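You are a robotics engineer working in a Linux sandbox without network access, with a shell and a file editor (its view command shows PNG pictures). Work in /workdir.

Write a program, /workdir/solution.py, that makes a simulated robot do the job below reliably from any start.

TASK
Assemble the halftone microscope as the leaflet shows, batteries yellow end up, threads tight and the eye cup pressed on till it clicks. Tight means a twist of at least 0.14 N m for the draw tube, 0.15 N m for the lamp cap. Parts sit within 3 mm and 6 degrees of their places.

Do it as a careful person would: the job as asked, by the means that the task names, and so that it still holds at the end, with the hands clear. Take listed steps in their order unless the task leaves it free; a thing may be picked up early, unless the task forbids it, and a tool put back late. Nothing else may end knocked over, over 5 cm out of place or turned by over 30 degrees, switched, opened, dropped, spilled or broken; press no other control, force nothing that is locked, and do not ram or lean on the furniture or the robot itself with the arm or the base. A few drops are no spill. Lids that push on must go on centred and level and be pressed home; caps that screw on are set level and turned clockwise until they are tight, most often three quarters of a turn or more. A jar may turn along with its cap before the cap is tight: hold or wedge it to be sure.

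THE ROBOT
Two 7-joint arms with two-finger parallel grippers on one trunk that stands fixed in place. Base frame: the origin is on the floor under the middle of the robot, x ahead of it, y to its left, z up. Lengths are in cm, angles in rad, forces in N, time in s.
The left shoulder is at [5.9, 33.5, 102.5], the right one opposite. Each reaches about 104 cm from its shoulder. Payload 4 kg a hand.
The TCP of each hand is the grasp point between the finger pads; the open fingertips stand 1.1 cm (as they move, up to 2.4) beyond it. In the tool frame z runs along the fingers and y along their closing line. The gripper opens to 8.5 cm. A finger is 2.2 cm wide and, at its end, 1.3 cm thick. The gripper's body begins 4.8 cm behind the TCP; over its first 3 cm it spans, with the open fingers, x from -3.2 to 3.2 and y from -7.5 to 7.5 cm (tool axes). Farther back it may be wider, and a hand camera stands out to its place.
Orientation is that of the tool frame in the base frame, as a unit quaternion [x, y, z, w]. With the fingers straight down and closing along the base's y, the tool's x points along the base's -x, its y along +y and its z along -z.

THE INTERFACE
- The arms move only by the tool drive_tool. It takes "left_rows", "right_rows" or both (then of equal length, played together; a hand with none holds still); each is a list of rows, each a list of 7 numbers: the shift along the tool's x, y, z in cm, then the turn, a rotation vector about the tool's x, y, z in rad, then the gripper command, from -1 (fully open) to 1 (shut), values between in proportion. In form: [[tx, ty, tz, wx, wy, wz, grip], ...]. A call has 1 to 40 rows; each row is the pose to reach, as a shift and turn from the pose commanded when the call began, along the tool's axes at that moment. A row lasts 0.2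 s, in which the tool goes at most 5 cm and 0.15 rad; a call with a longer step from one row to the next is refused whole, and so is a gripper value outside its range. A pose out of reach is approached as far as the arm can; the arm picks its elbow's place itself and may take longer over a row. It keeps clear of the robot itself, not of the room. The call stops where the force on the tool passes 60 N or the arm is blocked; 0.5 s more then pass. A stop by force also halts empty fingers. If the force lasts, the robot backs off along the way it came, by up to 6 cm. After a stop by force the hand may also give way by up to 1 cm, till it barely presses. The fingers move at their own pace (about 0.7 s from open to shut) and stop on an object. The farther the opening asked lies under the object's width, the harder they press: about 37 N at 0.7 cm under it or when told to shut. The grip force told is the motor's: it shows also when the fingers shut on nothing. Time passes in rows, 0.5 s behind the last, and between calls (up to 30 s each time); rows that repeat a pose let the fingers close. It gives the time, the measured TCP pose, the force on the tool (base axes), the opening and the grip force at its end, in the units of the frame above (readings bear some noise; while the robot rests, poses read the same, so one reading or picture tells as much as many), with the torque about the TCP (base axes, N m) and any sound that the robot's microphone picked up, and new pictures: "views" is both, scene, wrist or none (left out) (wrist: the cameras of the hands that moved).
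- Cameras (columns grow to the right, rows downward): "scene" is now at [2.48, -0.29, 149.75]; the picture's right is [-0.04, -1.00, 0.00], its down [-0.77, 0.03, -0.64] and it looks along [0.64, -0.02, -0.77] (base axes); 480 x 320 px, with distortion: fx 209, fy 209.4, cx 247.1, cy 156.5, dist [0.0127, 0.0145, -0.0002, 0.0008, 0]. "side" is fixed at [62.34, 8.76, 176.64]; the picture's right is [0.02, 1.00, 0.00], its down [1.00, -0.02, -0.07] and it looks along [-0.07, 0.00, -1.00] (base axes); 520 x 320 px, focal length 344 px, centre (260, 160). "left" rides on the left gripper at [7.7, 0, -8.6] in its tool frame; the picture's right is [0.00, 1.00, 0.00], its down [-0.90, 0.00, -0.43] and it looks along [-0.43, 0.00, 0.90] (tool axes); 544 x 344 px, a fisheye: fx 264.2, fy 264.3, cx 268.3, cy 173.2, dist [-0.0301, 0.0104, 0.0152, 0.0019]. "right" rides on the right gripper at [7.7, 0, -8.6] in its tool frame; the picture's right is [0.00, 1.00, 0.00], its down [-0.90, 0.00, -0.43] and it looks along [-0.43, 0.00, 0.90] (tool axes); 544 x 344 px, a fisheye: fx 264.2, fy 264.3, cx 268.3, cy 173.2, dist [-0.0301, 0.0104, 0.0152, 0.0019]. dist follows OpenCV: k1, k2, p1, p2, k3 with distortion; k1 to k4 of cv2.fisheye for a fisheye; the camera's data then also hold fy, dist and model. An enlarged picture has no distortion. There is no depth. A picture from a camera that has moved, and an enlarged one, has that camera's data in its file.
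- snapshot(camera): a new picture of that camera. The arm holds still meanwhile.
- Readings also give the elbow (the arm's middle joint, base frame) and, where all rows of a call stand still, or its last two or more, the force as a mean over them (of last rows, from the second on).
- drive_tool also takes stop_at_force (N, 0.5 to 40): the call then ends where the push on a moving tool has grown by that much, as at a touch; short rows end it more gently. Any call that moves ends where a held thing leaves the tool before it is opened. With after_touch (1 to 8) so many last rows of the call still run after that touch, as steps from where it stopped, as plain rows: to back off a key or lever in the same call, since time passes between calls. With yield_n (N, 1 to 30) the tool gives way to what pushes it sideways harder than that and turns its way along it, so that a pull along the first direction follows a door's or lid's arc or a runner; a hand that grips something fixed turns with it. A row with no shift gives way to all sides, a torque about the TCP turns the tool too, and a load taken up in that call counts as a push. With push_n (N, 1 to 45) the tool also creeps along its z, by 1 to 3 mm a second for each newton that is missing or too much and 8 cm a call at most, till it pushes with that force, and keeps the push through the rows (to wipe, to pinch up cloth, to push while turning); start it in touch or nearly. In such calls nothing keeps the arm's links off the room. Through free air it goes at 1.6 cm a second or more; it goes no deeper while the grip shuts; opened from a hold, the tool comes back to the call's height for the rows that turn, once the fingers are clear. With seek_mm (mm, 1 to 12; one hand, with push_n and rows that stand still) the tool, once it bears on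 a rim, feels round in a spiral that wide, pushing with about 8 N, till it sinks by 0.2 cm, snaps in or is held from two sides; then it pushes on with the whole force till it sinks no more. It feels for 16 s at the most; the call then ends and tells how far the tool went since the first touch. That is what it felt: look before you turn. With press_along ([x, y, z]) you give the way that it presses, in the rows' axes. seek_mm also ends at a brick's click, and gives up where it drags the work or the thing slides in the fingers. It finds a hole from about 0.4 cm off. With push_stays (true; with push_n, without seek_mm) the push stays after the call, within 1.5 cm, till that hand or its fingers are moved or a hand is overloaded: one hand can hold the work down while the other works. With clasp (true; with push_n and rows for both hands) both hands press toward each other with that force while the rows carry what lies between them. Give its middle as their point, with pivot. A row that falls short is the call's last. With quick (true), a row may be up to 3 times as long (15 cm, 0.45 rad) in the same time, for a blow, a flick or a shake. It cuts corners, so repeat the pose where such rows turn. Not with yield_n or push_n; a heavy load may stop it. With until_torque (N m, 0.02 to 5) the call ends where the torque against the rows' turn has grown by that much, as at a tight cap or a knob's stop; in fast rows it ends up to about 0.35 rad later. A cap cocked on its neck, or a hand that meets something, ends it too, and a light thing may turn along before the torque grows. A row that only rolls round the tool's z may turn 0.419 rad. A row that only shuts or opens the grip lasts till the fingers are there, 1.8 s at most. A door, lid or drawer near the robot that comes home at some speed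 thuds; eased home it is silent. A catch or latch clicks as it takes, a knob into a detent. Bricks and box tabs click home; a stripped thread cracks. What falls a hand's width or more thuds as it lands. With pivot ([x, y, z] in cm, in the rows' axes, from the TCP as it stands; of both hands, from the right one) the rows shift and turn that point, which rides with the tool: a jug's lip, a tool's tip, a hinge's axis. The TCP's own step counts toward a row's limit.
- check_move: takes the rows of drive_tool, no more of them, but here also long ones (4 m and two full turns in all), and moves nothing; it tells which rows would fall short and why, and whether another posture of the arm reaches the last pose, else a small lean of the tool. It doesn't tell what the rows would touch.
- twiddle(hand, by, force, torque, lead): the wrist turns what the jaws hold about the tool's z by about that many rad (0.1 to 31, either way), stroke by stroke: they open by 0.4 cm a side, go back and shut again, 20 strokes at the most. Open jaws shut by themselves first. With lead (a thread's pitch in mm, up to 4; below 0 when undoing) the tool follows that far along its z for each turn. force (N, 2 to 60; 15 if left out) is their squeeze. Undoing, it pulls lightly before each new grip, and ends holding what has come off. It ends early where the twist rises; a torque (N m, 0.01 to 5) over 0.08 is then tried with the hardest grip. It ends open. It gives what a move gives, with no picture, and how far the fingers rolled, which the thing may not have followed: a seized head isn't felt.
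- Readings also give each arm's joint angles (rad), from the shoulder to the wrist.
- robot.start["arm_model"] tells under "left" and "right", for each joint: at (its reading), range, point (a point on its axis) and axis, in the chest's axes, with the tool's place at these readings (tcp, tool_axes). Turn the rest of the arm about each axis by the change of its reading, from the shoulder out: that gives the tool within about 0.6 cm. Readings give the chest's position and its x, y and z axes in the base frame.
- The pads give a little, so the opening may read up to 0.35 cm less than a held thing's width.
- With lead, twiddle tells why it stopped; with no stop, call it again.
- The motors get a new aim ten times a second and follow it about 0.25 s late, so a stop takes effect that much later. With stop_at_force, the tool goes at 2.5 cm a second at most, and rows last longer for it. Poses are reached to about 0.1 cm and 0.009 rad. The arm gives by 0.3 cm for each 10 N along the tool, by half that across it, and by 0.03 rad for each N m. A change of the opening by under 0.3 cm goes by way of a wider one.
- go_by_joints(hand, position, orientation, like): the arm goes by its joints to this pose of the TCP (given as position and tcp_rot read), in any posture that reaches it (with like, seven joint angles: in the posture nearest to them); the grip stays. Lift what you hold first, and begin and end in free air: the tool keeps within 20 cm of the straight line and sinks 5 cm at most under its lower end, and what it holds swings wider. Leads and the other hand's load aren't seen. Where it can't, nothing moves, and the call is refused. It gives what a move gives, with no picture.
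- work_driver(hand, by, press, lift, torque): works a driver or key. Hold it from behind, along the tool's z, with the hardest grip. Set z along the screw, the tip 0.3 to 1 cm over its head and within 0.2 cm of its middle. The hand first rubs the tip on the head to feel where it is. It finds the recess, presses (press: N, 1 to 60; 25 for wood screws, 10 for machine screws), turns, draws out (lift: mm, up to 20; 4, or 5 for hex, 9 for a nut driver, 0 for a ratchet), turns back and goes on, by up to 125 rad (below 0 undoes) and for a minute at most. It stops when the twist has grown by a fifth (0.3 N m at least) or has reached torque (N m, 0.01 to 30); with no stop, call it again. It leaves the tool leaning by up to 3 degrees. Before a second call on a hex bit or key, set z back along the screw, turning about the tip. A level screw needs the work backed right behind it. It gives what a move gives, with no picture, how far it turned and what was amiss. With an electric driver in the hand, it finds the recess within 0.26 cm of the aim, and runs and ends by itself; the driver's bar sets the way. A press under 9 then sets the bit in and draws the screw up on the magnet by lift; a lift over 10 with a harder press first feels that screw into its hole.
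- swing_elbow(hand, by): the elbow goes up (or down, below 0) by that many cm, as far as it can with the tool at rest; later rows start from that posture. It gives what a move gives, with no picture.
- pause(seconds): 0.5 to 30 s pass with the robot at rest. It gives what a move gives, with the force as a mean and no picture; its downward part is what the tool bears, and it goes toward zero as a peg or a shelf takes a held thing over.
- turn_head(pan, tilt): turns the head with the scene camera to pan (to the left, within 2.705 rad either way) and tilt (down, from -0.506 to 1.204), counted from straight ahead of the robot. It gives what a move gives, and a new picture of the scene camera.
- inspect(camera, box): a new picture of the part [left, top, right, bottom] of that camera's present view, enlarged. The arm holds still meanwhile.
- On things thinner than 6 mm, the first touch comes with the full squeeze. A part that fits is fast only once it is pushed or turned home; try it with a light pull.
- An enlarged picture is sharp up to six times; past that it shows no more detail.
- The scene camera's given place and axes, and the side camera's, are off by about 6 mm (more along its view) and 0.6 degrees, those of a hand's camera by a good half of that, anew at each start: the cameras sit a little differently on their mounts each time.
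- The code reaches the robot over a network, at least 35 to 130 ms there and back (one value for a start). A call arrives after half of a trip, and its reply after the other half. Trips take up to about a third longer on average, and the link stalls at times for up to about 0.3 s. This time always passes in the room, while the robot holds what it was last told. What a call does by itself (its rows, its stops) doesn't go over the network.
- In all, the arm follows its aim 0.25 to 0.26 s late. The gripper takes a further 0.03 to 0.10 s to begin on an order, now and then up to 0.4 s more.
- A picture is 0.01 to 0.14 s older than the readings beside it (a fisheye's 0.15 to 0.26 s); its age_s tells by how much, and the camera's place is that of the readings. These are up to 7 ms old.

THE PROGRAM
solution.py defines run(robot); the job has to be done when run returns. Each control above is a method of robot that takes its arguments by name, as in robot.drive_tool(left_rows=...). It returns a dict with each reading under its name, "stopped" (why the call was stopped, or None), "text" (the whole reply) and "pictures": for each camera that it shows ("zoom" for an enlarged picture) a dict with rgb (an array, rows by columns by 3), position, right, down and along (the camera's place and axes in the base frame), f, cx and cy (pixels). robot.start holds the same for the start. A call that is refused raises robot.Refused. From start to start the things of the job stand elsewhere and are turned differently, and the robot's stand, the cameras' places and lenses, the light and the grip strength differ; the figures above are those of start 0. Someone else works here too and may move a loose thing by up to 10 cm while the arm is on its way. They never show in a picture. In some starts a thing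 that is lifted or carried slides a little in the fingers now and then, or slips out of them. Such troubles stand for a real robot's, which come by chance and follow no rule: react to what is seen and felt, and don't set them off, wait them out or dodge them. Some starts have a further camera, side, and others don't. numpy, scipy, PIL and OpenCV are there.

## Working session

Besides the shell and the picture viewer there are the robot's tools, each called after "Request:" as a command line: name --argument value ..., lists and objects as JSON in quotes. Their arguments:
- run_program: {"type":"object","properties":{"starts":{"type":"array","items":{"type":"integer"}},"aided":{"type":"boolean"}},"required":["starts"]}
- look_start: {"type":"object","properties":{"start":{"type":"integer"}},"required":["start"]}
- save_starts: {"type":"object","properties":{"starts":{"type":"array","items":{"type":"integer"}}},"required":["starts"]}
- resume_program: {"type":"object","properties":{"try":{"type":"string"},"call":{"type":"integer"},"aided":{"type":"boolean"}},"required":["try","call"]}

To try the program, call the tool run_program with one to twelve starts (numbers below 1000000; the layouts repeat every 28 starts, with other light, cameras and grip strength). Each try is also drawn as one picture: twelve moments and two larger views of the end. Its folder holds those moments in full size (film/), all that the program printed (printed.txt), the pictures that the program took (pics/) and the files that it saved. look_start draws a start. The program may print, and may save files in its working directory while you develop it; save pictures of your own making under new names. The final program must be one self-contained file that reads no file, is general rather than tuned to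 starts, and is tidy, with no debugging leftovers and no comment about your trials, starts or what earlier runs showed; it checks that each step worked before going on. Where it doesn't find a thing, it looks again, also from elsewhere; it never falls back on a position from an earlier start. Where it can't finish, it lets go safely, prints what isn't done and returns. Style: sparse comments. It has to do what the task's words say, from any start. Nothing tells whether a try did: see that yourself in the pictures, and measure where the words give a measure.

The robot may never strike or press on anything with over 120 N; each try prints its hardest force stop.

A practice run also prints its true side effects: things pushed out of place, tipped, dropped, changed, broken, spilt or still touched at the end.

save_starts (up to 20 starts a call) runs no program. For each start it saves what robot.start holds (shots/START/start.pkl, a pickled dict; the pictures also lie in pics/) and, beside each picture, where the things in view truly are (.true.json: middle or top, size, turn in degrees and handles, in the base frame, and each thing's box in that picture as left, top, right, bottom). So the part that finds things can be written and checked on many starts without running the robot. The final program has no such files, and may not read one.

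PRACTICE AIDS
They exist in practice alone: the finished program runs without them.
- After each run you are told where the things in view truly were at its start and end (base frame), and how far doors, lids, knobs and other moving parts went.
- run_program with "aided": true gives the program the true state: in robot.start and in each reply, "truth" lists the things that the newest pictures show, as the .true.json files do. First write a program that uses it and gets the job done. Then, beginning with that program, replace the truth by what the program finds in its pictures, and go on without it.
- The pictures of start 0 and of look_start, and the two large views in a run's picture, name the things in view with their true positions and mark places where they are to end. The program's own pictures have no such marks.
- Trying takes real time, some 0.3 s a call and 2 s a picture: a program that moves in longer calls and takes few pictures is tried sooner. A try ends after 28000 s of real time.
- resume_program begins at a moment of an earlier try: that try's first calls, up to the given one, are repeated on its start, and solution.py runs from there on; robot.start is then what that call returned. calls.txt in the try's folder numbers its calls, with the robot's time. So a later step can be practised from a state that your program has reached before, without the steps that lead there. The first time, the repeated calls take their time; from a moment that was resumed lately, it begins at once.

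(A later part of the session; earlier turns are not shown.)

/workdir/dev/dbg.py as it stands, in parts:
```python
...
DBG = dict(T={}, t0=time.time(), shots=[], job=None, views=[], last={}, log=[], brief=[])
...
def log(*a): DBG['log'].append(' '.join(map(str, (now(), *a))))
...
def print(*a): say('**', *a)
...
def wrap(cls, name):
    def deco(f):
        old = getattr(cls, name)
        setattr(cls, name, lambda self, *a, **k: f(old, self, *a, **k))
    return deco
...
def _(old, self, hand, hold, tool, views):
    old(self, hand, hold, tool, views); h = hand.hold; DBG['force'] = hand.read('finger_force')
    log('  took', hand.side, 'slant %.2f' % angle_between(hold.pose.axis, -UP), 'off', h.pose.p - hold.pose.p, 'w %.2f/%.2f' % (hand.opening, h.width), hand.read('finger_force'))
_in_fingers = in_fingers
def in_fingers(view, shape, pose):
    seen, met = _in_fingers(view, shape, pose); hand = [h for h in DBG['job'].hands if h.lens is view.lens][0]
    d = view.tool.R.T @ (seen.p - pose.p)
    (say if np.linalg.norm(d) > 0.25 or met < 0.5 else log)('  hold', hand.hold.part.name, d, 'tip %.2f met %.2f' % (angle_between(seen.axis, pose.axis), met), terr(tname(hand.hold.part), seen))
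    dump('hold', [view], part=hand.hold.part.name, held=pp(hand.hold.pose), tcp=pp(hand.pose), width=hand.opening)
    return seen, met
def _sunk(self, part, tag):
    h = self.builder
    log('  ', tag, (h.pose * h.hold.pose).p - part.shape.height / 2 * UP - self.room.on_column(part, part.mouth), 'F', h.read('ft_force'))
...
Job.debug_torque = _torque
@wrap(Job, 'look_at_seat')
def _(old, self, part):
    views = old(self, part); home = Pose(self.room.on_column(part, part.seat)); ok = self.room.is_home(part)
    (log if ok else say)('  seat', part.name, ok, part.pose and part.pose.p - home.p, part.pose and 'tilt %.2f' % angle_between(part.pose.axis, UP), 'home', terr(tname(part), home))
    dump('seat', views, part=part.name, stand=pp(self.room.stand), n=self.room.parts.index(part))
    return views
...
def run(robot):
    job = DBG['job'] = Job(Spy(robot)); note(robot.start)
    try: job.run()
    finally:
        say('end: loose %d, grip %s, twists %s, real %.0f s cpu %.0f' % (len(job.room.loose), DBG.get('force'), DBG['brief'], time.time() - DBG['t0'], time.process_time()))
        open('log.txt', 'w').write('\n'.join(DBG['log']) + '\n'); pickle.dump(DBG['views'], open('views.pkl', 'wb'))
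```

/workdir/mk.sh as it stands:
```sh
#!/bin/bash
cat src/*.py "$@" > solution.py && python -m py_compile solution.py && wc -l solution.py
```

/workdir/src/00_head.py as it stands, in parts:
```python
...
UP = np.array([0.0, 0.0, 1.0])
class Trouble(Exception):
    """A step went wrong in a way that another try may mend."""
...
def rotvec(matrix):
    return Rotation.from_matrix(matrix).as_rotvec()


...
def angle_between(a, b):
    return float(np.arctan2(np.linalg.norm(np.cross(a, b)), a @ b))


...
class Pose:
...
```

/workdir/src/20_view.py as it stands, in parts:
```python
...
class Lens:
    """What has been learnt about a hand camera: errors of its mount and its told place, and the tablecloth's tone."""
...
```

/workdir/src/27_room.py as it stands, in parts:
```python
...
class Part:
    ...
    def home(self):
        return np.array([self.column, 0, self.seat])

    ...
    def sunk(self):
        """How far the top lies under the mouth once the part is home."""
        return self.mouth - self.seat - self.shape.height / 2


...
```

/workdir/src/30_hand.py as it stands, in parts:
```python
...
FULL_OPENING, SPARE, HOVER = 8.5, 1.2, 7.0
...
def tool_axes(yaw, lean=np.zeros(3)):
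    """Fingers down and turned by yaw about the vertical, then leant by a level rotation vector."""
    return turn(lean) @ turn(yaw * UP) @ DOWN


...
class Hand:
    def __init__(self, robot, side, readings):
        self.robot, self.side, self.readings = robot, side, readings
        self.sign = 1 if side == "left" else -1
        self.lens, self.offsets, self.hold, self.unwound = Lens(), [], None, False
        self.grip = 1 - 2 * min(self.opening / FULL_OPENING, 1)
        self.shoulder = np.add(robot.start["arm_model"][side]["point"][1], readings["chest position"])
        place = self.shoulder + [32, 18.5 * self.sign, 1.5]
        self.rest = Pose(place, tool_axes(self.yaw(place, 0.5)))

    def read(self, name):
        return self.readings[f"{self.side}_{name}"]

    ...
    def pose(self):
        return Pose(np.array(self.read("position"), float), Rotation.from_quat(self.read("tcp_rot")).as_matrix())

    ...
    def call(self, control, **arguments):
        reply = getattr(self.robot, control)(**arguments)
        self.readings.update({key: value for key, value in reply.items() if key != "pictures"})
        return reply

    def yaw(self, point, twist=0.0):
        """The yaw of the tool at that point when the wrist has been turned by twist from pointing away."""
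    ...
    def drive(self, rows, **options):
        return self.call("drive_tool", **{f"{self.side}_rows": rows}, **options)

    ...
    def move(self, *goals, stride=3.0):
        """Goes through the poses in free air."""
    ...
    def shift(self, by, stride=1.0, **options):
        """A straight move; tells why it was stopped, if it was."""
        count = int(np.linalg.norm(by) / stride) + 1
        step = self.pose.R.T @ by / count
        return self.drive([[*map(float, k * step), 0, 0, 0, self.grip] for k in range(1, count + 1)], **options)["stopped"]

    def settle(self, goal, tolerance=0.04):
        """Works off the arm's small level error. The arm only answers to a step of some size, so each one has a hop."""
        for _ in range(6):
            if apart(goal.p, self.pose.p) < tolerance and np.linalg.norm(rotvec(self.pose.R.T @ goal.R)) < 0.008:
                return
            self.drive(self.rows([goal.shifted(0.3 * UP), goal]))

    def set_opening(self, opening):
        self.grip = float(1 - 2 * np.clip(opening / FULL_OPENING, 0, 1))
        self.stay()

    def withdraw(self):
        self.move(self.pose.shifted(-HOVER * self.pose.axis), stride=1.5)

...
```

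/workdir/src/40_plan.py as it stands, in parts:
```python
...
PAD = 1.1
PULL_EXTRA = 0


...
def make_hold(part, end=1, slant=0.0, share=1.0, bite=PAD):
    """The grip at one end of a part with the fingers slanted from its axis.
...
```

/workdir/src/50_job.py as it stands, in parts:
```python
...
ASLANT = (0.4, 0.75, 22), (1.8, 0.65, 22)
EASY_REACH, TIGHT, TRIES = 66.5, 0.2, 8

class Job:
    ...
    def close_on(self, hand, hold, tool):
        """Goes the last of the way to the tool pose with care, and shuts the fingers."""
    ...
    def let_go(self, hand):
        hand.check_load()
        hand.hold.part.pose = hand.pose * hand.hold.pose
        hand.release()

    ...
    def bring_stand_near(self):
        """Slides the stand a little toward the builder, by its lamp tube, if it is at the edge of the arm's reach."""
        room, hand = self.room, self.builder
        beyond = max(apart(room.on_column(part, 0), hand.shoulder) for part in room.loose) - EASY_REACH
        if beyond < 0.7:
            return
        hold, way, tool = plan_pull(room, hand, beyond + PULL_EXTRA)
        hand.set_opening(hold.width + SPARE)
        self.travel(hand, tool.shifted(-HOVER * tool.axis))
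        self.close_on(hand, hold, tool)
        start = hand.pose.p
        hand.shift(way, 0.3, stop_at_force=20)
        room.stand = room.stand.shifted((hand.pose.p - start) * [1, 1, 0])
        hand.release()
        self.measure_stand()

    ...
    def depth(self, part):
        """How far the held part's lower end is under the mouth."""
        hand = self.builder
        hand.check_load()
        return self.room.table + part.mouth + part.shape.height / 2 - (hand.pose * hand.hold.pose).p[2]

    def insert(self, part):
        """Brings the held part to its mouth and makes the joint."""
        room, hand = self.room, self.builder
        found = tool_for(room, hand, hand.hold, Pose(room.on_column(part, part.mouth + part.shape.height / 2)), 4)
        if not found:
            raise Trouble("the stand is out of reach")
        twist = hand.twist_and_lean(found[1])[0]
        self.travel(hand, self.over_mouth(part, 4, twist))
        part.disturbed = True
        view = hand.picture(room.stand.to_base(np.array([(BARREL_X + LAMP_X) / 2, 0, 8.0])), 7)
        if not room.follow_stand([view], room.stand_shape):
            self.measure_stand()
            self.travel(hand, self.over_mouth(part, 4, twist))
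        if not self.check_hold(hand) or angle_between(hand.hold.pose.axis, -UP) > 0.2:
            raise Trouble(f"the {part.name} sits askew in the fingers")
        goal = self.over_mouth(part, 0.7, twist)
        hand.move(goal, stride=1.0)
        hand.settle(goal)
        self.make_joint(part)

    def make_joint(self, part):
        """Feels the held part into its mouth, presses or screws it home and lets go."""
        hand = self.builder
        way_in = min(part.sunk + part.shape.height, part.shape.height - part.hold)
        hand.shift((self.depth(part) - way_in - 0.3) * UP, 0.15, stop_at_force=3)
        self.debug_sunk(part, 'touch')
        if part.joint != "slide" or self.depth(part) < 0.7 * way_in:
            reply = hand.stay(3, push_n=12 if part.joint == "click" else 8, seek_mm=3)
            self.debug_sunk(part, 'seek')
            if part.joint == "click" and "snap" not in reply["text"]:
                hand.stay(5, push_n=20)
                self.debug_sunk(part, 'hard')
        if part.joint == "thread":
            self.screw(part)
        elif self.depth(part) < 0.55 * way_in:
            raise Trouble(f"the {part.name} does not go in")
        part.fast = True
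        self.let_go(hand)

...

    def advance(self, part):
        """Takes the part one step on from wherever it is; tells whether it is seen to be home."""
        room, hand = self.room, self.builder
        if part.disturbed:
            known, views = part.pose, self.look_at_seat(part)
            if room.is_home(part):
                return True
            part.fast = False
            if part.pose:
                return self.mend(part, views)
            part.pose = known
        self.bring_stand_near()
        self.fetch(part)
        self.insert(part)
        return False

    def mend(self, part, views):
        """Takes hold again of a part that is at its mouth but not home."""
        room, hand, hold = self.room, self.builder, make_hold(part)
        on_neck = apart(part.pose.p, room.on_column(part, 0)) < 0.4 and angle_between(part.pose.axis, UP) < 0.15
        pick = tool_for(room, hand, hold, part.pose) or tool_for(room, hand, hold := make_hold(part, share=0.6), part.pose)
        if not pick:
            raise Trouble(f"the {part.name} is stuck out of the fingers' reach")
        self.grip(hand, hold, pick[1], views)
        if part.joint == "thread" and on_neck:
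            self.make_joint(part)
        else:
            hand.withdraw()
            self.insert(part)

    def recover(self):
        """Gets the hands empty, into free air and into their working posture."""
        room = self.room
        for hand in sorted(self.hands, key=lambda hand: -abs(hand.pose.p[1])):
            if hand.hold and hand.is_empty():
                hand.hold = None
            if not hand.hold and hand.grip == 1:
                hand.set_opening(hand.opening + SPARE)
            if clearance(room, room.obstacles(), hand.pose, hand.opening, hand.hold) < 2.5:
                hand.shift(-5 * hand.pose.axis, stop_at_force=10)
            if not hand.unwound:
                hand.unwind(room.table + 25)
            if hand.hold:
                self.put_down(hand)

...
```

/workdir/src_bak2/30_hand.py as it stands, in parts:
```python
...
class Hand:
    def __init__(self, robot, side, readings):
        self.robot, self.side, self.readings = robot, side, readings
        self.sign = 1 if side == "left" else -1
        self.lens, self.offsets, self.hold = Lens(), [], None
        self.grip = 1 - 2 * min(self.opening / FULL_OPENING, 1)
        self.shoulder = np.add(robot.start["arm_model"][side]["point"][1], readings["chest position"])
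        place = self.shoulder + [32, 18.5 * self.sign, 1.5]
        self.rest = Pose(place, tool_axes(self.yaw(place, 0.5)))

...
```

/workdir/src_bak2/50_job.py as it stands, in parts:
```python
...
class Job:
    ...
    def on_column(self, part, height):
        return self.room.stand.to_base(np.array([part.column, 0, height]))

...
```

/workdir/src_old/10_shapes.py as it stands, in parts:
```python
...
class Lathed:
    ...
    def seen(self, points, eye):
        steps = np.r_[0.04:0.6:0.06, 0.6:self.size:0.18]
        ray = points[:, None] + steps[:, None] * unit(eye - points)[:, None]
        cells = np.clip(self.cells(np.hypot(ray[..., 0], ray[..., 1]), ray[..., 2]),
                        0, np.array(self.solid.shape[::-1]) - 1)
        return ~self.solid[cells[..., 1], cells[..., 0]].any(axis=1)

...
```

```bash
cd /workdir && for s in 6 12 17; do echo == $s; grep EXP runs/022_start$s/log.txt | awk '{printf "%s %s %s d%s k%s dr%s t%s | ", substr($3,1,3),$4,$5,$7,$9,$11,$13; if (NR%4==0) print ""}'; grep "wiggles\|touch\|after\|twists\|heard" runs/022_start$s/log.txt | cut -c1-70 | paste - - - ; done; sed -n '/scale ring at/,/the scale ring is not/p' runs/022_start17/log.txt | head -8 | cut -c1-200
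```

```text
== 6
obj A4 0.12 d0.12 k1 dr0.09 t0.00 | obj A7 0.12 d0.76 k0 dr0.01 t0.00 | obj N4 0.12 d0.13 k1 dr0.10 t0.00 | obj G5 0.12 d0.14 k1 dr0.02 t0.00 | 
obj A4 0.12 d-0.09 k1 dr0.03 t0.00 | obj A7 0.12 d0.22 k1 dr0.03 t0.00 | obj N4 0.12 d0.21 k1 dr0.02 t0.00 | obj G5 0.12 d0.10 k1 dr0.01 t0.00 | 
obj A4 0.25 d0.02 k1 dr0.03 t0.00 | obj A7 0.25 d0.01 k4 dr0.01 t0.00 | obj N4 0.25 d0.02 k3 dr0.02 t0.00 | obj G5 0.25 d0.03 k9 dr0.01 t0.00 | 
eye A4 0.12 d1.19 k1 dr0.01 t0.00 | eye A7 0.12 d1.17 k1 dr0.03 t0.00 | eye N4 0.12 d0.10 k3 dr0.01 t0.00 | eye G5 0.12 d0.88 k0.5 dr0.01 t0.00 | 
eye A4 0.12 d1.94 k0 dr0.03 t0.00 | eye A7 0.12 d0.16 k1 dr0.01 t0.00 | eye N4 0.12 d1.96 k0 dr0.00 t0.00 | eye G5 0.12 d0.17 k1 dr0.03 t0.00 | 
eye A4 0.25 d-0.07 k9 dr0.05 t0.00 | eye A7 0.25 d0.09 k1 dr0.03 t0.00 | eye N4 0.25 d-0.05 k4 dr0.19 t0.00 | eye G5 0.25 d0.01 k2.5 dr0.03 t0.00 | 
fir A4 0.12 d1.34 k1 dr0.03 t0.00 | fir A7 0.12 d1.57 k1 dr0.02 t0.00 | fir N4 0.12 d1.21 k1 dr0.01 t0.00 | fir G5 0.12 d1.49 k1 dr0.02 t0.00 | 
fir A4 0.12 d0.16 k2 dr0.01 t0.00 | fir A7 0.12 d2.93 k0 dr0.01 t0.00 | fir N4 0.12 d0.19 k2 dr0.01 t0.00 | fir G5 0.12 d0.18 k2 dr0.01 t0.00 | 
fir A4 0.25 d0.05 k4 dr0.09 t0.00 | fir A7 0.25 d0.15 k1 dr0.03 t0.00 | fir N4 0.25 d2.42 k1 dr0.02 t0.00 | fir G5 0.25 d0.05 k7.5 dr0.01 t0.00 | 
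 553    touch [-0.03  0.02 -0.91] F [0.3, 0.1, 0.8]	 554 wiggles 0	 554    after [-0.03  0.03 -0.91] F [-0.2, 0.0, -0.6]
 607    touch [-0.05 -0.04 -0.8 ] F [0.0, 0.3, 1.1]	 608 wiggles 0	 608    after [-0.04 -0.03 -0.8 ] F [0.4, -0.1, 0.4]
 662    touch [-0.1  -0.02 -0.55] F [-0.1, 0.0, 0.7]	 663 wiggles 0	 663    after [-0.09 -0.03 -0.55] F [0.3, 0.2, 0.7]
 767    touch [-0.07 -0.05 -0.29] F [-0.8, 0.4, 0.8]	 891    twists z 85.64 22 23 36	1295    touch [ 0.02 -0.01 -1.95] F [-0.1, 0.1, 0.9]
1296 wiggles 0	1296    after [ 0.02 -0.   -1.94] F [0.0, -0.3, 0.6]	1350    ! right drive_tool ['heard: snap'] 
1350    touch [ 0.04  0.02 -0.82] F [0.1, -0.4, -0.4]	1351 wiggles 0	1351    after [ 0.05  0.02 -0.82] F [-0.7, 0.7, -0.7]
1782 end: loose 3, grip 29.4, twists ['3:0.27'], real 1940 s cpu 230		
== 12
obj A4 0.12 d0.84 k0 dr0.03 t0.00 | obj A7 0.12 d0.82 k0 dr0.01 t0.00 | obj N4 0.12 d0.85 k0 dr0.02 t0.00 | obj G5 0.12 d0.85 k0 dr0.01 t0.00 | 
obj A4 0.12 d0.15 k1 dr0.03 t0.00 | obj A7 0.12 d0.18 k1 dr0.03 t0.00 | obj N4 0.12 d0.16 k2 dr0.00 t0.00 | obj G5 0.12 d0.13 k1 dr0.02 t0.00 | 
obj A4 0.25 d0.10 k1 dr0.01 t0.00 | obj A7 0.25 d0.11 k1 dr0.01 t0.00 | obj N4 0.25 d0.02 k3 dr0.02 t0.00 | obj G5 0.25 d0.16 k1 dr0.03 t0.00 | 
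eye A4 0.12 d0.84 k1 dr0.02 t0.00 | eye A7 0.12 d1.93 k0 dr0.02 t0.00 | eye N4 0.12 d0.98 k1 dr0.03 t0.00 | eye G5 0.12 d0.59 k1 dr0.03 t0.00 | 
eye A4 0.12 d0.07 k2 dr0.02 t0.00 | eye A7 0.12 d0.06 k1 dr0.02 t0.00 | eye N4 0.12 d0.17 k1 dr0.01 t0.00 | eye G5 0.12 d0.04 k3 dr0.07 t0.00 | 
eye A4 0.25 d-0.23 k3 dr0.11 t0.00 | eye A7 0.25 d0.10 k1 dr0.01 t0.00 | eye N4 0.25 d0.09 k4 dr0.00 t0.00 | eye G5 0.25 d0.02 k2 dr0.03 t0.00 | 
fir A4 0.12 d1.85 k1 dr0.03 t0.00 | fir A7 0.12 d0.99 k1 dr0.05 t0.00 | fir N4 0.12 d3.57 k0 dr0.03 t0.00 | fir G5 0.12 d3.56 k0 dr0.01 t0.00 | 
fir A4 0.12 d0.11 k2 dr0.00 t0.00 | fir A7 0.12 d3.57 k0 dr0.01 t0.00 | fir N4 0.12 d0.18 k1 dr0.02 t0.00 | fir G5 0.12 d0.13 k2 dr0.01 t0.00 | 
fir A4 0.25 d0.03 k3 dr0.01 t0.00 | fir A7 0.25 d0.02 k4 dr0.15 t0.00 | fir N4 0.25 d0.16 k3 dr0.03 t0.00 | fir G5 0.25 d0.12 k2 dr0.04 t0.00 | 
 462    touch [ 0.03 -0.05 -0.83] F [0.7, -0.1, -0.3]	 462 wiggles 0	 462    after [ 0.04 -0.04 -0.83] F [-0.5, -0.9, -0.6]
 566    touch [ 0.03  0.04 -0.66] F [-0.7, -0.8, 0.0]	 566 wiggles 0	 566    after [ 0.04  0.04 -0.66] F [-0.3, -0.5, 0.1]
 619    touch [-0.05  0.05 -0.82] F [-0.3, 0.0, 1.1]	 620 wiggles 0	 620    after [-0.05  0.05 -0.82] F [0.2, -0.3, -0.1]
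 724    touch [ 0.01  0.04 -0.28] F [0.2, -0.5, 0.0]	 854    twists z 85.87 7 23 19 25 23 21	1278    touch [-0.    0.05 -1.95] F [0.7, 0.2, -0.5]
1278 wiggles 0	1278    after [-0.01  0.05 -1.95] F [0.1, 0.0, 0.4]	1336    touch [ 0.09 -0.02 -0.29] F [0.4, -1.0, 0.6]
1340    ! right drive_tool ['heard: snap'] 	1341 wiggles 1	1341    after [ 0.1   0.01 -0.88] F [-1.2, -0.9, 6.9]
1713 end: loose 3, grip 32.8, twists ['6:0.22'], real 1809 s cpu 253		
== 17
obj A4 0.12 d0.56 k0 dr0.03 t0.00 | obj A7 0.12 d0.15 k1 dr0.20 t0.00 | obj N4 0.12 d0.60 k0 dr0.02 t0.00 | obj G5 0.12 d0.59 k0 dr0.02 t0.00 | 
obj A4 0.12 d0.19 k1 dr0.02 t0.00 | obj A7 0.12 d0.58 k0 dr0.02 t0.00 | obj N4 0.12 d0.58 k0 dr0.04 t0.00 | obj G5 0.12 d0.13 k1 dr0.02 t0.00 | 
obj A4 0.25 d0.01 k4 dr0.01 t0.00 | obj A7 0.25 d-0.30 k4 dr0.06 t0.00 | obj N4 0.25 d0.02 k2 dr0.02 t0.00 | obj G5 0.25 d0.01 k9 dr0.02 t0.00 | 
eye A4 0.12 d0.13 k1 dr0.02 t0.00 | eye A7 0.12 d1.19 k1 dr0.03 t0.00 | eye N4 0.12 d0.26 k1 dr0.03 t0.00 | eye G5 0.12 d0.23 k1 dr0.03 t0.00 | 
eye A4 0.12 d0.23 k1 dr0.02 t0.00 | eye A7 0.12 d0.23 k1 dr0.02 t0.00 | eye N4 0.12 d0.20 k1 dr0.02 t0.00 | eye G5 0.12 d0.13 k1.5 dr0.02 t0.00 | 
eye A4 0.25 d0.01 k2 dr0.01 t0.00 | eye A7 0.25 d0.07 k1 dr0.03 t0.00 | eye N4 0.25 d0.00 k5 dr0.05 t0.00 | eye G5 0.25 d0.06 k2 dr0.01 t0.00 | 
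fir A4 0.12 d0.21 k1 dr0.04 t0.01 | fir A7 0.12 d3.65 k0 dr0.03 t0.01 | fir N4 0.12 d1.83 k1 dr0.01 t0.01 | fir G5 0.12 d0.88 k1.5 dr0.03 t0.01 | 
fir A4 0.12 d0.13 k2 dr0.03 t0.01 | fir A7 0.12 d0.22 k1 dr0.05 t0.01 | fir N4 0.12 d0.17 k2 dr0.04 t0.01 | fir G5 0.12 d0.04 k9 dr0.04 t0.01 | 
fir A4 0.25 d0.03 k5 dr0.09 t0.01 | fir A7 0.25 d0.13 k1 dr0.02 t0.01 | fir N4 0.25 d0.15 k4 dr0.01 t0.01 | fir G5 0.25 d0.02 k9 dr0.05 t0.01 | 
 459    touch [-0.06  0.05 -0.29] F [-0.3, -0.3, -0.5]	 464 wiggles 1	 464    after [-0.05  0.06 -0.92] F [-1.8, -4.0, 3.9]
 514    touch [ 0.1  -0.02 -0.18] F [0.0, 0.1, -0.4]	 519 wiggles 1	 519    after [ 0.09 -0.02 -0.65] F [-3.5, 0.7, 4.6]
 730    touch [-0.01  0.01 -0.66] F [-0.2, 0.8, 0.4]	 731 wiggles 0	 731    after [-0.01  0.02 -0.66] F [0.1, 0.2, 0.2]
 790    touch [-0.08 -0.01 -0.21] F [-3.4, 0.2, 1.4]	 917    twists z 85.90 14 -2 23 24 24 34	1572    touch [-0.04 -0.07 -2.  ] F [-0.6, 0.1, 0.6]
1572 wiggles 0	1572    after [-0.04 -0.07 -2.  ] F [0.8, -0.7, -0.4]	1639    ! right drive_tool ['heard: snap'] 
1639    touch [ 0.   -0.01 -0.87] F [-0.6, 0.2, 0.7]	1640 wiggles 0	1640    after [ 0.   -0.01 -0.87] F [0.6, -0.3, 0.0]
2076 end: loose 3, grip 44.6, twists ['6:0.21'], real 2542 s cpu 320		
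 542 scale ring at [63.28 -6.49 75.56] err [-0.02  0.01 -0.04] tilt 0/0
 554 ** scale ring: the fingers missed the scale ring
 564 identify [63.28 -6.49 75.56] 0.10 True
 564 ** scale ring: the scale ring is not where it was
 701 scale ring at [69.89 -5.41 75.56] err [-0.01 -0.01 -0.04] tilt 0/0
 712   took right slant 0.00 off [-0.04 -0.   -0.03] w 2.37/2.40 44.2
 721   hold scale ring [0.   0.   0.02] tip 0.00 met 0.83 err [ 0.02  0.   -0.04] tilt 0/0
 730    touch [-0.01  0.01 -0.66] F [-0.2, 0.8, 0.4]
```

```bash
cd /workdir && awk '$2>840 && $2<886' runs/021_start15/calls.txt; sed -n '46,60p' runs/021_start15/log.txt | cut -c1-200; ls runs/021_start15/film
```

```text
489 840.8 s drive_tool
490 841.8 s drive_tool
491 842.5 s drive_tool
492 846.0 s drive_tool
493 863.1 s drive_tool
494 864.7 s drive_tool
495 865.4 s drive_tool
496 866.1 s drive_tool
497 867.5 s drive_tool
498 869.0 s drive_tool
499 870.0 s drive_tool
500 873.4 s go_by_joints
501 877.5 s drive_tool
502 879.0 s drive_tool
503 879.1 s inspect
504 882.3 s drive_tool
505 883.0 s drive_tool
506 883.0 s inspect
 769 eyepiece at [ 58.49 -10.03  76.  ] err [-0.01 -0.03 -0.  ] tilt 0/0
 780   took right slant 0.00 off [ 0.04 -0.   -0.01] w 2.89/2.88 28.8
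 787   hold eyepiece [-0.    0.    1.01] tip 0.00 met 0.79 err [-0.01 -0.04 -0.01] tilt 1/0
 798    touch [ 0.02  0.01 -1.98] F [-0.5, -0.5, 0.4]
 810   seat eyepiece True [-0.02  0.   -0.01] tilt 0.01 home err [-0.05  0.05  0.1 ] tilt 0/0
 820 eye cup at [60.09 -3.15 75.9 ] err [-0.01  0.05 -0.  ] tilt 0/0
 831   took right slant 0.00 off [ 0.04 -0.   -0.05] w 3.87/3.92 28.8
 838   hold eye cup [0.   0.   0.02] tip 0.00 met 0.74 err [ 0.   -0.   -0.02] tilt 0/0
 846    ! right drive_tool ['heard: snap'] 
 846    touch [ 0.06  0.02 -0.87] F [0.5, -0.1, 1.8]
 863    ! right drive_tool ['the right tool went since the first touch: [-0.06, -0.07, 0.0]'] 
 863    seek [ 0.03 -0.07 -0.89] F [5.2, 4.4, 5.9]
 865    hard [ 0.05 -0.06 -0.93] F [-1.7, 2.6, 20.1]
 869 ** eye cup: the right hand did not get where it was sent
 883   seat eye cup True [ 0.   -0.02 -0.02] tilt 0.00 home err [-0.06  0.04 -0.  ] tilt 0/0
00_0s.png
01_36s.png
02_92s.png
03_153s.png
04_221s.png
05_314s.png
06_439s.png
07_606s.png
08_836s.png
09_982s.png
10_1148s.png
11_1318s.png
```

```bash
cd /workdir && cat > solution.py <<'EOF'
import numpy as np
def run(robot):
    show = lambda r: print([l for l in r['text'].split('\n') if l.startswith(('right','stop','the','heard')) ])
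    show(robot.start)
    g = 1 - 2 * 5.07 / 8.5
    show(robot.drive_tool(right_rows=[[0,0,0,0,0,0,g]]))
    show(robot.drive_tool(right_rows=[[0,0,-1.4*k,0,0,0,g] for k in range(1,6)]))
    show(robot.drive_tool(right_rows=[[0,0,0,0,0,0,g]]))
EOF
```

```text
(no output)
```

Request:
resume_program --try "021_start15" --call 496

```text
start 15: the program ran to its end; ended at 871 s after 3 calls; force stops 0; side effects: none; picture: runs/023_start15/film.png
truly, at the start (base frame, cm): microscope stand middle [74.1, -26.5, 79.8], turned -121.0 degrees; objective lens middle [58.8, 22.1, 75.6], turned 161.0 degrees; spacer ring middle [61.9, -14.2, 74.7], turned -53.0 degrees; scale ring middle [78.2, -7.9, 74.7], turned -160.0 degrees; eyepiece middle [66.0, 20.2, 76.9], turned -14.0 degrees; lamp battery middle [74.7, 25.7, 76.5], turned 12.0 degrees; lamp battery middle [63.0, 4.8, 77.4], turned 144.0 degrees; draw tube middle [81.6, 11.8, 76.4], turned 110.0 degrees; eye cup middle [60.3, -3.1, 75.9], turned 163.0 degrees; lamp cap middle [60.2, 10.3, 75.9], turned -16.0 degrees; microscope parts board middle [69.0, 9.0, 75.5], turned -90.0 degrees
truly, at the end (base frame, cm): microscope stand middle [69.0, -27.9, 79.8], turned -118.0 degrees; objective lens middle [70.3, -25.5, 78.3], turned -137.0 degrees; spacer ring middle [61.9, -14.2, 74.7], turned -53.0 degrees; scale ring middle [70.4, -25.4, 81.9], turned 27.0 degrees; eyepiece middle [58.3, -10.1, 76.0], turned -26.0 degrees; lamp battery middle [74.7, 25.7, 76.5], turned 12.0 degrees; lamp battery middle [61.2, 4.6, 77.4], turned 141.0 degrees; draw tube middle [80.9, -28.8, 76.0], turned 23.0 degrees; eye cup middle [58.0, -3.1, 75.9], turned 160.0 degrees; lamp cap middle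 [58.7, 10.3, 75.9], turned -19.0 degrees; leaflet middle [99.1, -1.8, 87.3], turned -91.0 degrees; microscope parts board middle [67.4, 8.5, 75.5], turned -93.0 degrees; plate cleaner bottle middle [117.0, -25.0, 85.8], turned -75.0 degrees; large printing plate middle [105.6, -52.5, 74.0], turned -90.0 degrees; plate cleaner cap middle [117.0, -25.0, 97.1], turned -75.0 degrees
truly, parts that move: plate cleaner flip lid turns from 0 (shut) to 140 (open) degrees: 125 at the start, 125 to 125 on the way, 125 at the end
['right_position: [76.06, -23.97, 77.83]', 'right_tcp_rot: [0.399, 0.916, 0.045, -0.018]', 'right_ft_force: [-3.0, -0.8, 7.5]', 'right_mean force: [-2.99, -1.16, 7.51]', 'right_torque: [-0.06, 0.14, -0.02]', 'right_width: 0.0', 'right_finger_force: 22.9', 'right_joint angles: [-0.133, 1.452, -1.37, 0.552, 1.25, 1.527, 1.916]', 'right_elbow: [47.21, -39.43, 107.89]', "right joints allow a turn about the tool's z of: [5.061, -1.047]"]
['right_position: [76.16, -23.92, 77.87]', 'right_tcp_rot: [0.398, 0.916, 0.046, -0.019]', 'right_ft_force: [1.7, 2.4, 1.2]', 'right_mean force: [1.99, 1.15, 1.07]', 'right_torque: [-0.05, 0.1, 0.0]', 'right_width: 5.01', 'right_finger_force: 0.1', 'right_joint angles: [-0.129, 1.452, -1.368, 0.543, 1.244, 1.529, 1.922]', 'right_elbow: [47.26, -39.35, 108.03]', "right joints allow a turn about the tool's z of: [5.061, -1.047]"]
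['right_position: [76.07, -24.57, 84.15]', 'right_tcp_rot: [0.398, 0.916, 0.046, -0.019]', 'right_ft_force: [0.2, 0.5, -0.7]', 'right_torque: [0.01, -0.02, 0.0]', 'right_width: 5.08', 'right_finger_force: 0.0', 'right_joint angles: [-0.11, 1.367, -1.36, 0.469, 1.199, 1.621, 1.965]', 'right_elbow: [46.52, -38.8, 111.5]', "right joints allow a turn about the tool's z of: [5.061, -1.047]"]
['right_position: [76.1, -24.56, 84.2]', 'right_tcp_rot: [0.398, 0.916, 0.046, -0.019]', 'right_ft_force: [-0.1, -0.1, -0.2]', 'right_mean force: [0.06, -0.29, -0.01]', 'right_torque: [-0.02, 0.03, -0.01]', 'right_width: 5.08', 'right_finger_force: 0.0', 'right_joint angles: [-0.11, 1.367, -1.36, 0.468, 1.199, 1.623, 1.965]', 'right_elbow: [46.67, -38.63, 111.32]', "right joints allow a turn about the tool's z of: [5.061, -1.047]"]
```

```bash
cd /workdir && ls shots/0/pics; ls v | head -50; python - <<'EOF'
import cv2,glob,numpy as np
ims=[]
for s in range(20):
    im=cv2.imread('shots/%d/pics/000_scene.png'%s)
    ims.append(cv2.resize(im[10:150,100:380],None,fx=1.4,fy=1.4,interpolation=cv2.INTER_CUBIC))
cv2.imwrite('v/a.png',np.vstack([np.hstack(ims[k:k+4]) for k in range(0,20,4)]))
EOF
```

```text
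000_left.json
000_left.png
000_left.true.json
000_right.json
000_right.png
000_right.true.json
000_scene.json
000_scene.png
000_scene.true.json
000_side.json
000_side.png
000_side.true.json
a.png
b.png
```

View /workdir/v/a.png

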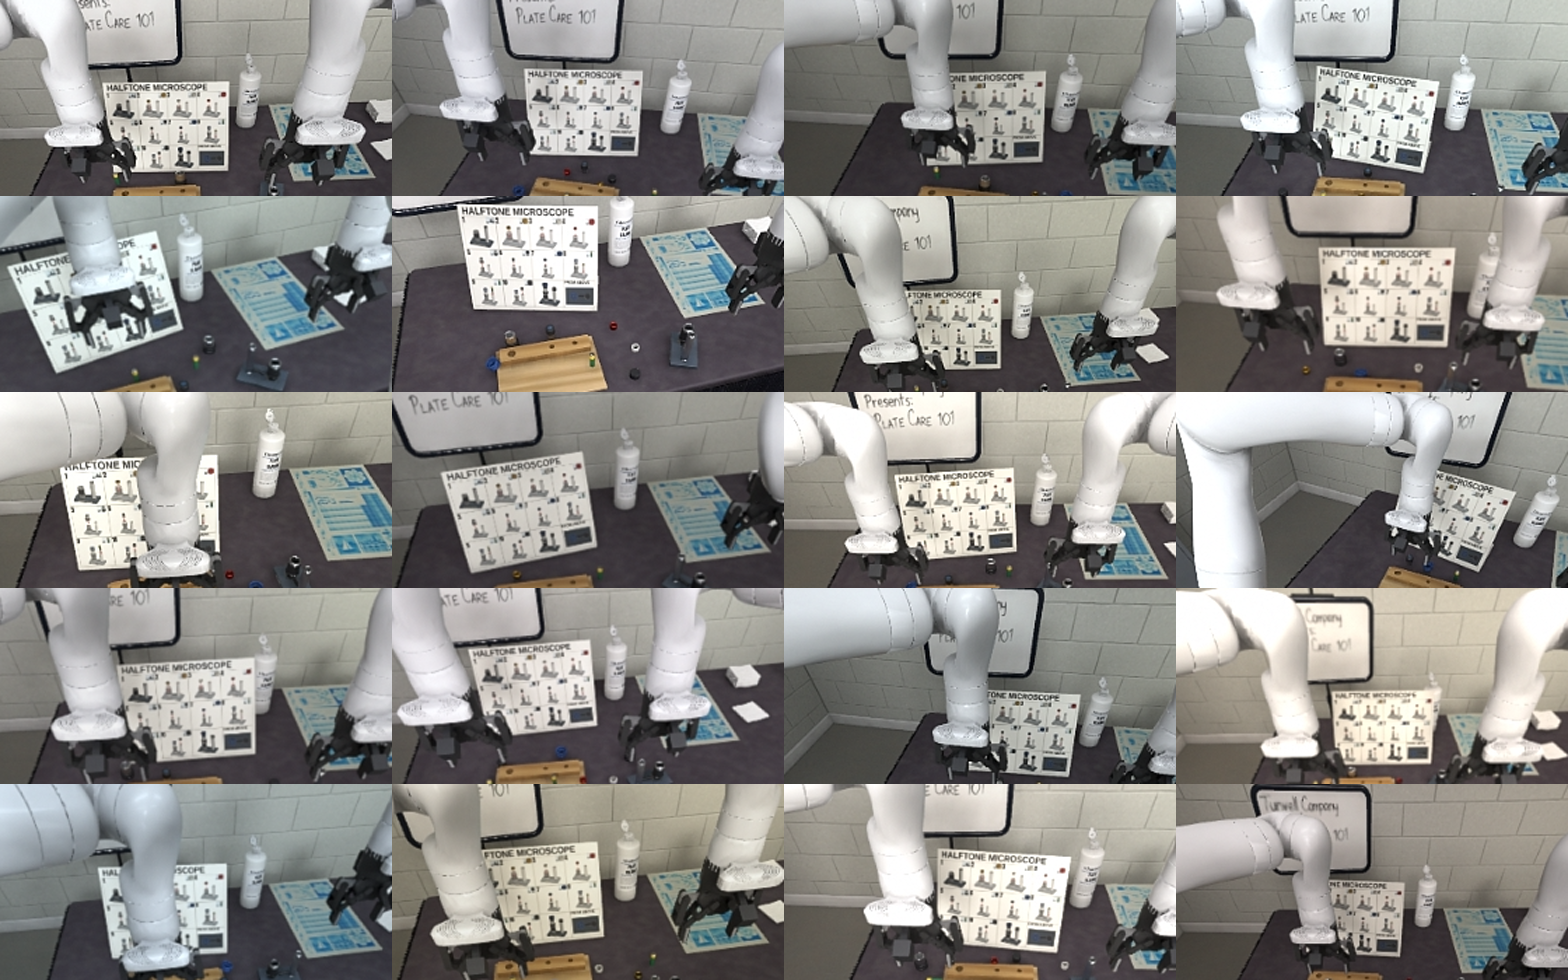

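```bash
cd /workdir && python - <<'EOF'
p='src/50_job.py'; s=open(p).read()
a=s.index('    def make_joint(self'); b=s.index('    def advance(self')
s=s[:a]+'''    def make_joint(self, part, back_first=False):
        """Lowers the held part until it bears, presses or screws it home and lets go."""
        hand = self.builder
        way_in = min(part.sunk + part.shape.height, part.shape.height - part.hold)
        hand.clicked = False
        hand.shift((self.depth(part) - way_in - 0.3) * UP, 0.15, stop_at_force=3)
        if part.joint == "thread":
            self.screw(part, back_first)
        else:
            self.press_in(part, 0.7 * way_in)
        part.fast = True
        self.let_go(hand)

    def press_in(self, part, enough):
        hand = self.builder
        for radius, push in (0, 7), (0.12, 7), (0.22, 7), (0.32, 7), (0.42, 7), (0, 11):
            hand.wiggle(radius, push * (1.6 if part.joint == "click" else 1))
            if self.depth(part) > enough and (hand.clicked or part.joint != "click"):
                return
        if self.depth(part) < enough:
            raise Trouble(f"the {part.name} does not go in")

    def screw(self, part, back_first):
        """Turns the part stroke by stroke until it is tight. Meanwhile the stand bears it, not the hand."""
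        hand, hold = self.builder, make_hold(part)
        part.pose, hand.hold = hand.pose * hand.hold.pose, None
        point = part.pose.p + hold.pose.p[2] * UP
        for sense in [-1] * back_first + [1] * 9:
            self.regrip(hold, point, sense)
            rows = [[0, 0, 0, 0, 0, sense * 0.2 * k, 1] for k in range(1, 9)]
            stiff = any(hand.drive(rows, push_n=5, until_torque=0.14 if sense > 0 else 1)["stopped"] for _ in range(3))
            point[2] = hand.pose.p[2]
            if stiff and sense > 0:
                self.regrip(hold, point, sense)
                if self.tighten() > TIGHT:
                    hand.hold = hold
                    return
        raise Trouble(f"the {part.name} does not get tight")

    def regrip(self, hold, point, sense):
        """Opens the fingers, winds the wrist back for a new stroke and grips again."""
        hand = self.builder
        hand.set_opening(hold.width + SPARE)
        goal = Pose(point, tool_axes(hand.yaw(point, 3 + hand.sign * (0.15 + 2.4 * sense))))
        hand.move(goal)
        hand.settle(goal)
        self.close_on(hand, hold, goal)

    def tighten(self):
        """Turns on in small steps until the twist is well over what is asked, or the pads slip. Gives the twist borne."""
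        hand, twists, borne = self.builder, [0.0] * 3, 0.0
        while len(twists) < 28 and borne < TIGHT + 0.08 and twists[-1] < 2 * TIGHT:
            hand.drive([[0, 0, 0, 0, 0, 0.025 * k, 1] for k in (1, 2)], push_n=6)
            twists.append(hand.read("torque")[2])
            borne = max(borne, np.mean(twists[-4:]), twists[-1] - 0.08)
        return borne

'''+s[b:]
s=s.replace('EASY_REACH, TIGHT, TRIES = 66.5, 0.2, 8','EASY_REACH, TIGHT, TRIES = 66.5, 0.18, 10')
s=s.replace('''            part.fast = False
            if part.pose:
                return self.mend(part, views)
            part.pose = known
''','''            was_fast, part.fast = part.fast, False
            if part.pose:
                self.mend(part, views, was_fast)
                return False
            part.pose = known
''')
s=s.replace('''    def mend(self, part, views):
        """Takes hold again of a part that is at its mouth but not home."""''','''    def mend(self, part, views, was_fast):
        """Takes hold again of a part that is at its mouth but not home. A thread that got tight too soon is backed off."""''')
s=s.replace('''            self.make_joint(part)
        else:
            hand.withdraw()''','''            self.make_joint(part, back_first=was_fast)
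        else:
            hand.withdraw()''')
s=s.replace('''                hand.hold = None
            if not hand.hold and hand.grip == 1:''','''                hand.hold, self.mapped = None, False
            if not hand.hold and hand.grip == 1:''')
s=s.replace('beyond + PULL_EXTRA','beyond')
open(p,'w').write(s)
p='src/40_plan.py'; s=open(p).read()
s=s.replace('\nPULL_EXTRA = 0',''); open(p,'w').write(s)
p='src/30_hand.py'; s=open(p).read()
s=s.replace('''self.lens, self.offsets, self.hold, self.unwound = Lens(), [], None, False''','''self.lens, self.offsets, self.hold = Lens(), [], None
        self.unwound = self.clicked = False''')
s=s.replace('''        return reply

    def yaw''','''        self.clicked |= any(line.startswith("heard") and ("snap" in line or "click" in line) for line in reply["text"].splitlines())
        return reply

    def yaw''')
s=s.replace('''    def set_opening(''','''    def wiggle(self, radius, push):
        """Pushes along the tool while it goes once round a small circle and rolls to and fro."""
        rows = [[radius * np.cos(a), radius * np.sin(a), 0, 0, 0, 0.12 * np.sin(2 * a), self.grip] for a in np.arange(1, 13) * np.pi / 6]
        self.drive(rows + [[0, 0, 0, 0, 0, 0, self.grip]] * 2, push_n=push)

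    def set_opening(''')
open(p,'w').write(s)
p='dev/dbg.py'; s=open(p).read()
a=s.index('def _sunk('); b=s.index("@wrap(Job, 'look_at_seat')")
s=s[:a]+'''def sunk(self, part, tag):
    h = self.builder
    log('  ', tag, (h.pose * h.hold.pose).p - part.shape.height / 2 * UP - self.room.on_column(part, part.mouth), 'F', h.read('ft_force'))
@wrap(Job, 'press_in')
def _(old, self, part, enough):
    sunk(self, part, 'touch'); DBG['wig'] = 0
    try: old(self, part, enough)
    finally: sunk(self, part, 'pressed %d' % DBG['wig']); DBG['brief'].append(DBG['wig'])
@wrap(Hand, 'wiggle')
def _(old, self, *a): DBG['wig'] += 1; old(self, *a)
@wrap(Job, 'screw')
def _(old, self, part, back): sunk(self, part, 'touch'); old(self, part, back)
@wrap(Job, 'tighten')
def _(old, self):
    h = self.builder; T = []; drive = h.drive
    def spy(*a, **k):
        r = drive(*a, **k); T.append(h.read('torque')[2]); return r
    h.drive = spy
    try: b = old(self)
    finally: del h.drive
    log('   twists %.2f' % b, 'z %.2f' % h.pose.p[2], ' '.join('%.0f' % (100 * t) for t in T)); DBG['brief'].append('%.2f' % b)
    return b
@wrap(Hand, 'move')
def _(old, self, *goals, **k):
    try: old(self, *goals, **k)
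    except Trouble:
        log('   move', self.side, 'at', self.pose.p, 'goal', goals[-1].p, 'turn', rotvec(self.pose.R.T @ goals[-1].R), self.read('joint angles'), self.read('elbow')); raise
@wrap(Room, 'at_column')
def _(old, self, views, part):
    global polish
    S = []; p = polish
    def polish(*a, **k):
        r = p(*a, **k); S.append(r[0]); return r
    try: return old(self, views, part)
    finally: polish = p; DBG['score'] = max(S)
'''+s[b:]
s=s.replace("('  seat', part.name, ok,","('  seat', part.name, ok, '%.2f' % DBG['score'],")
s=s.replace("hand.read('finger_force'))\n_in","hand.read('finger_force'), hand.read('joint angles')[:4])\n_in")
s=s.replace("twists %s, real %.0f s cpu %.0f' % (len(job.room.loose), DBG.get('force'), DBG['brief'],","%s, real %.0f s cpu %.0f' % (len(job.room.loose), DBG.get('force'), ' '.join(map(str, DBG['brief'])),")
s=s.replace("np.linalg.norm(d) > 0.25 or met < 0.5","met < 0.47 or angle_between(seen.axis, pose.axis) > 0.05")
open(p,'w').write(s)
EOF
./mk.sh dev/dbg.py
```

```text
1764 solution.py
```

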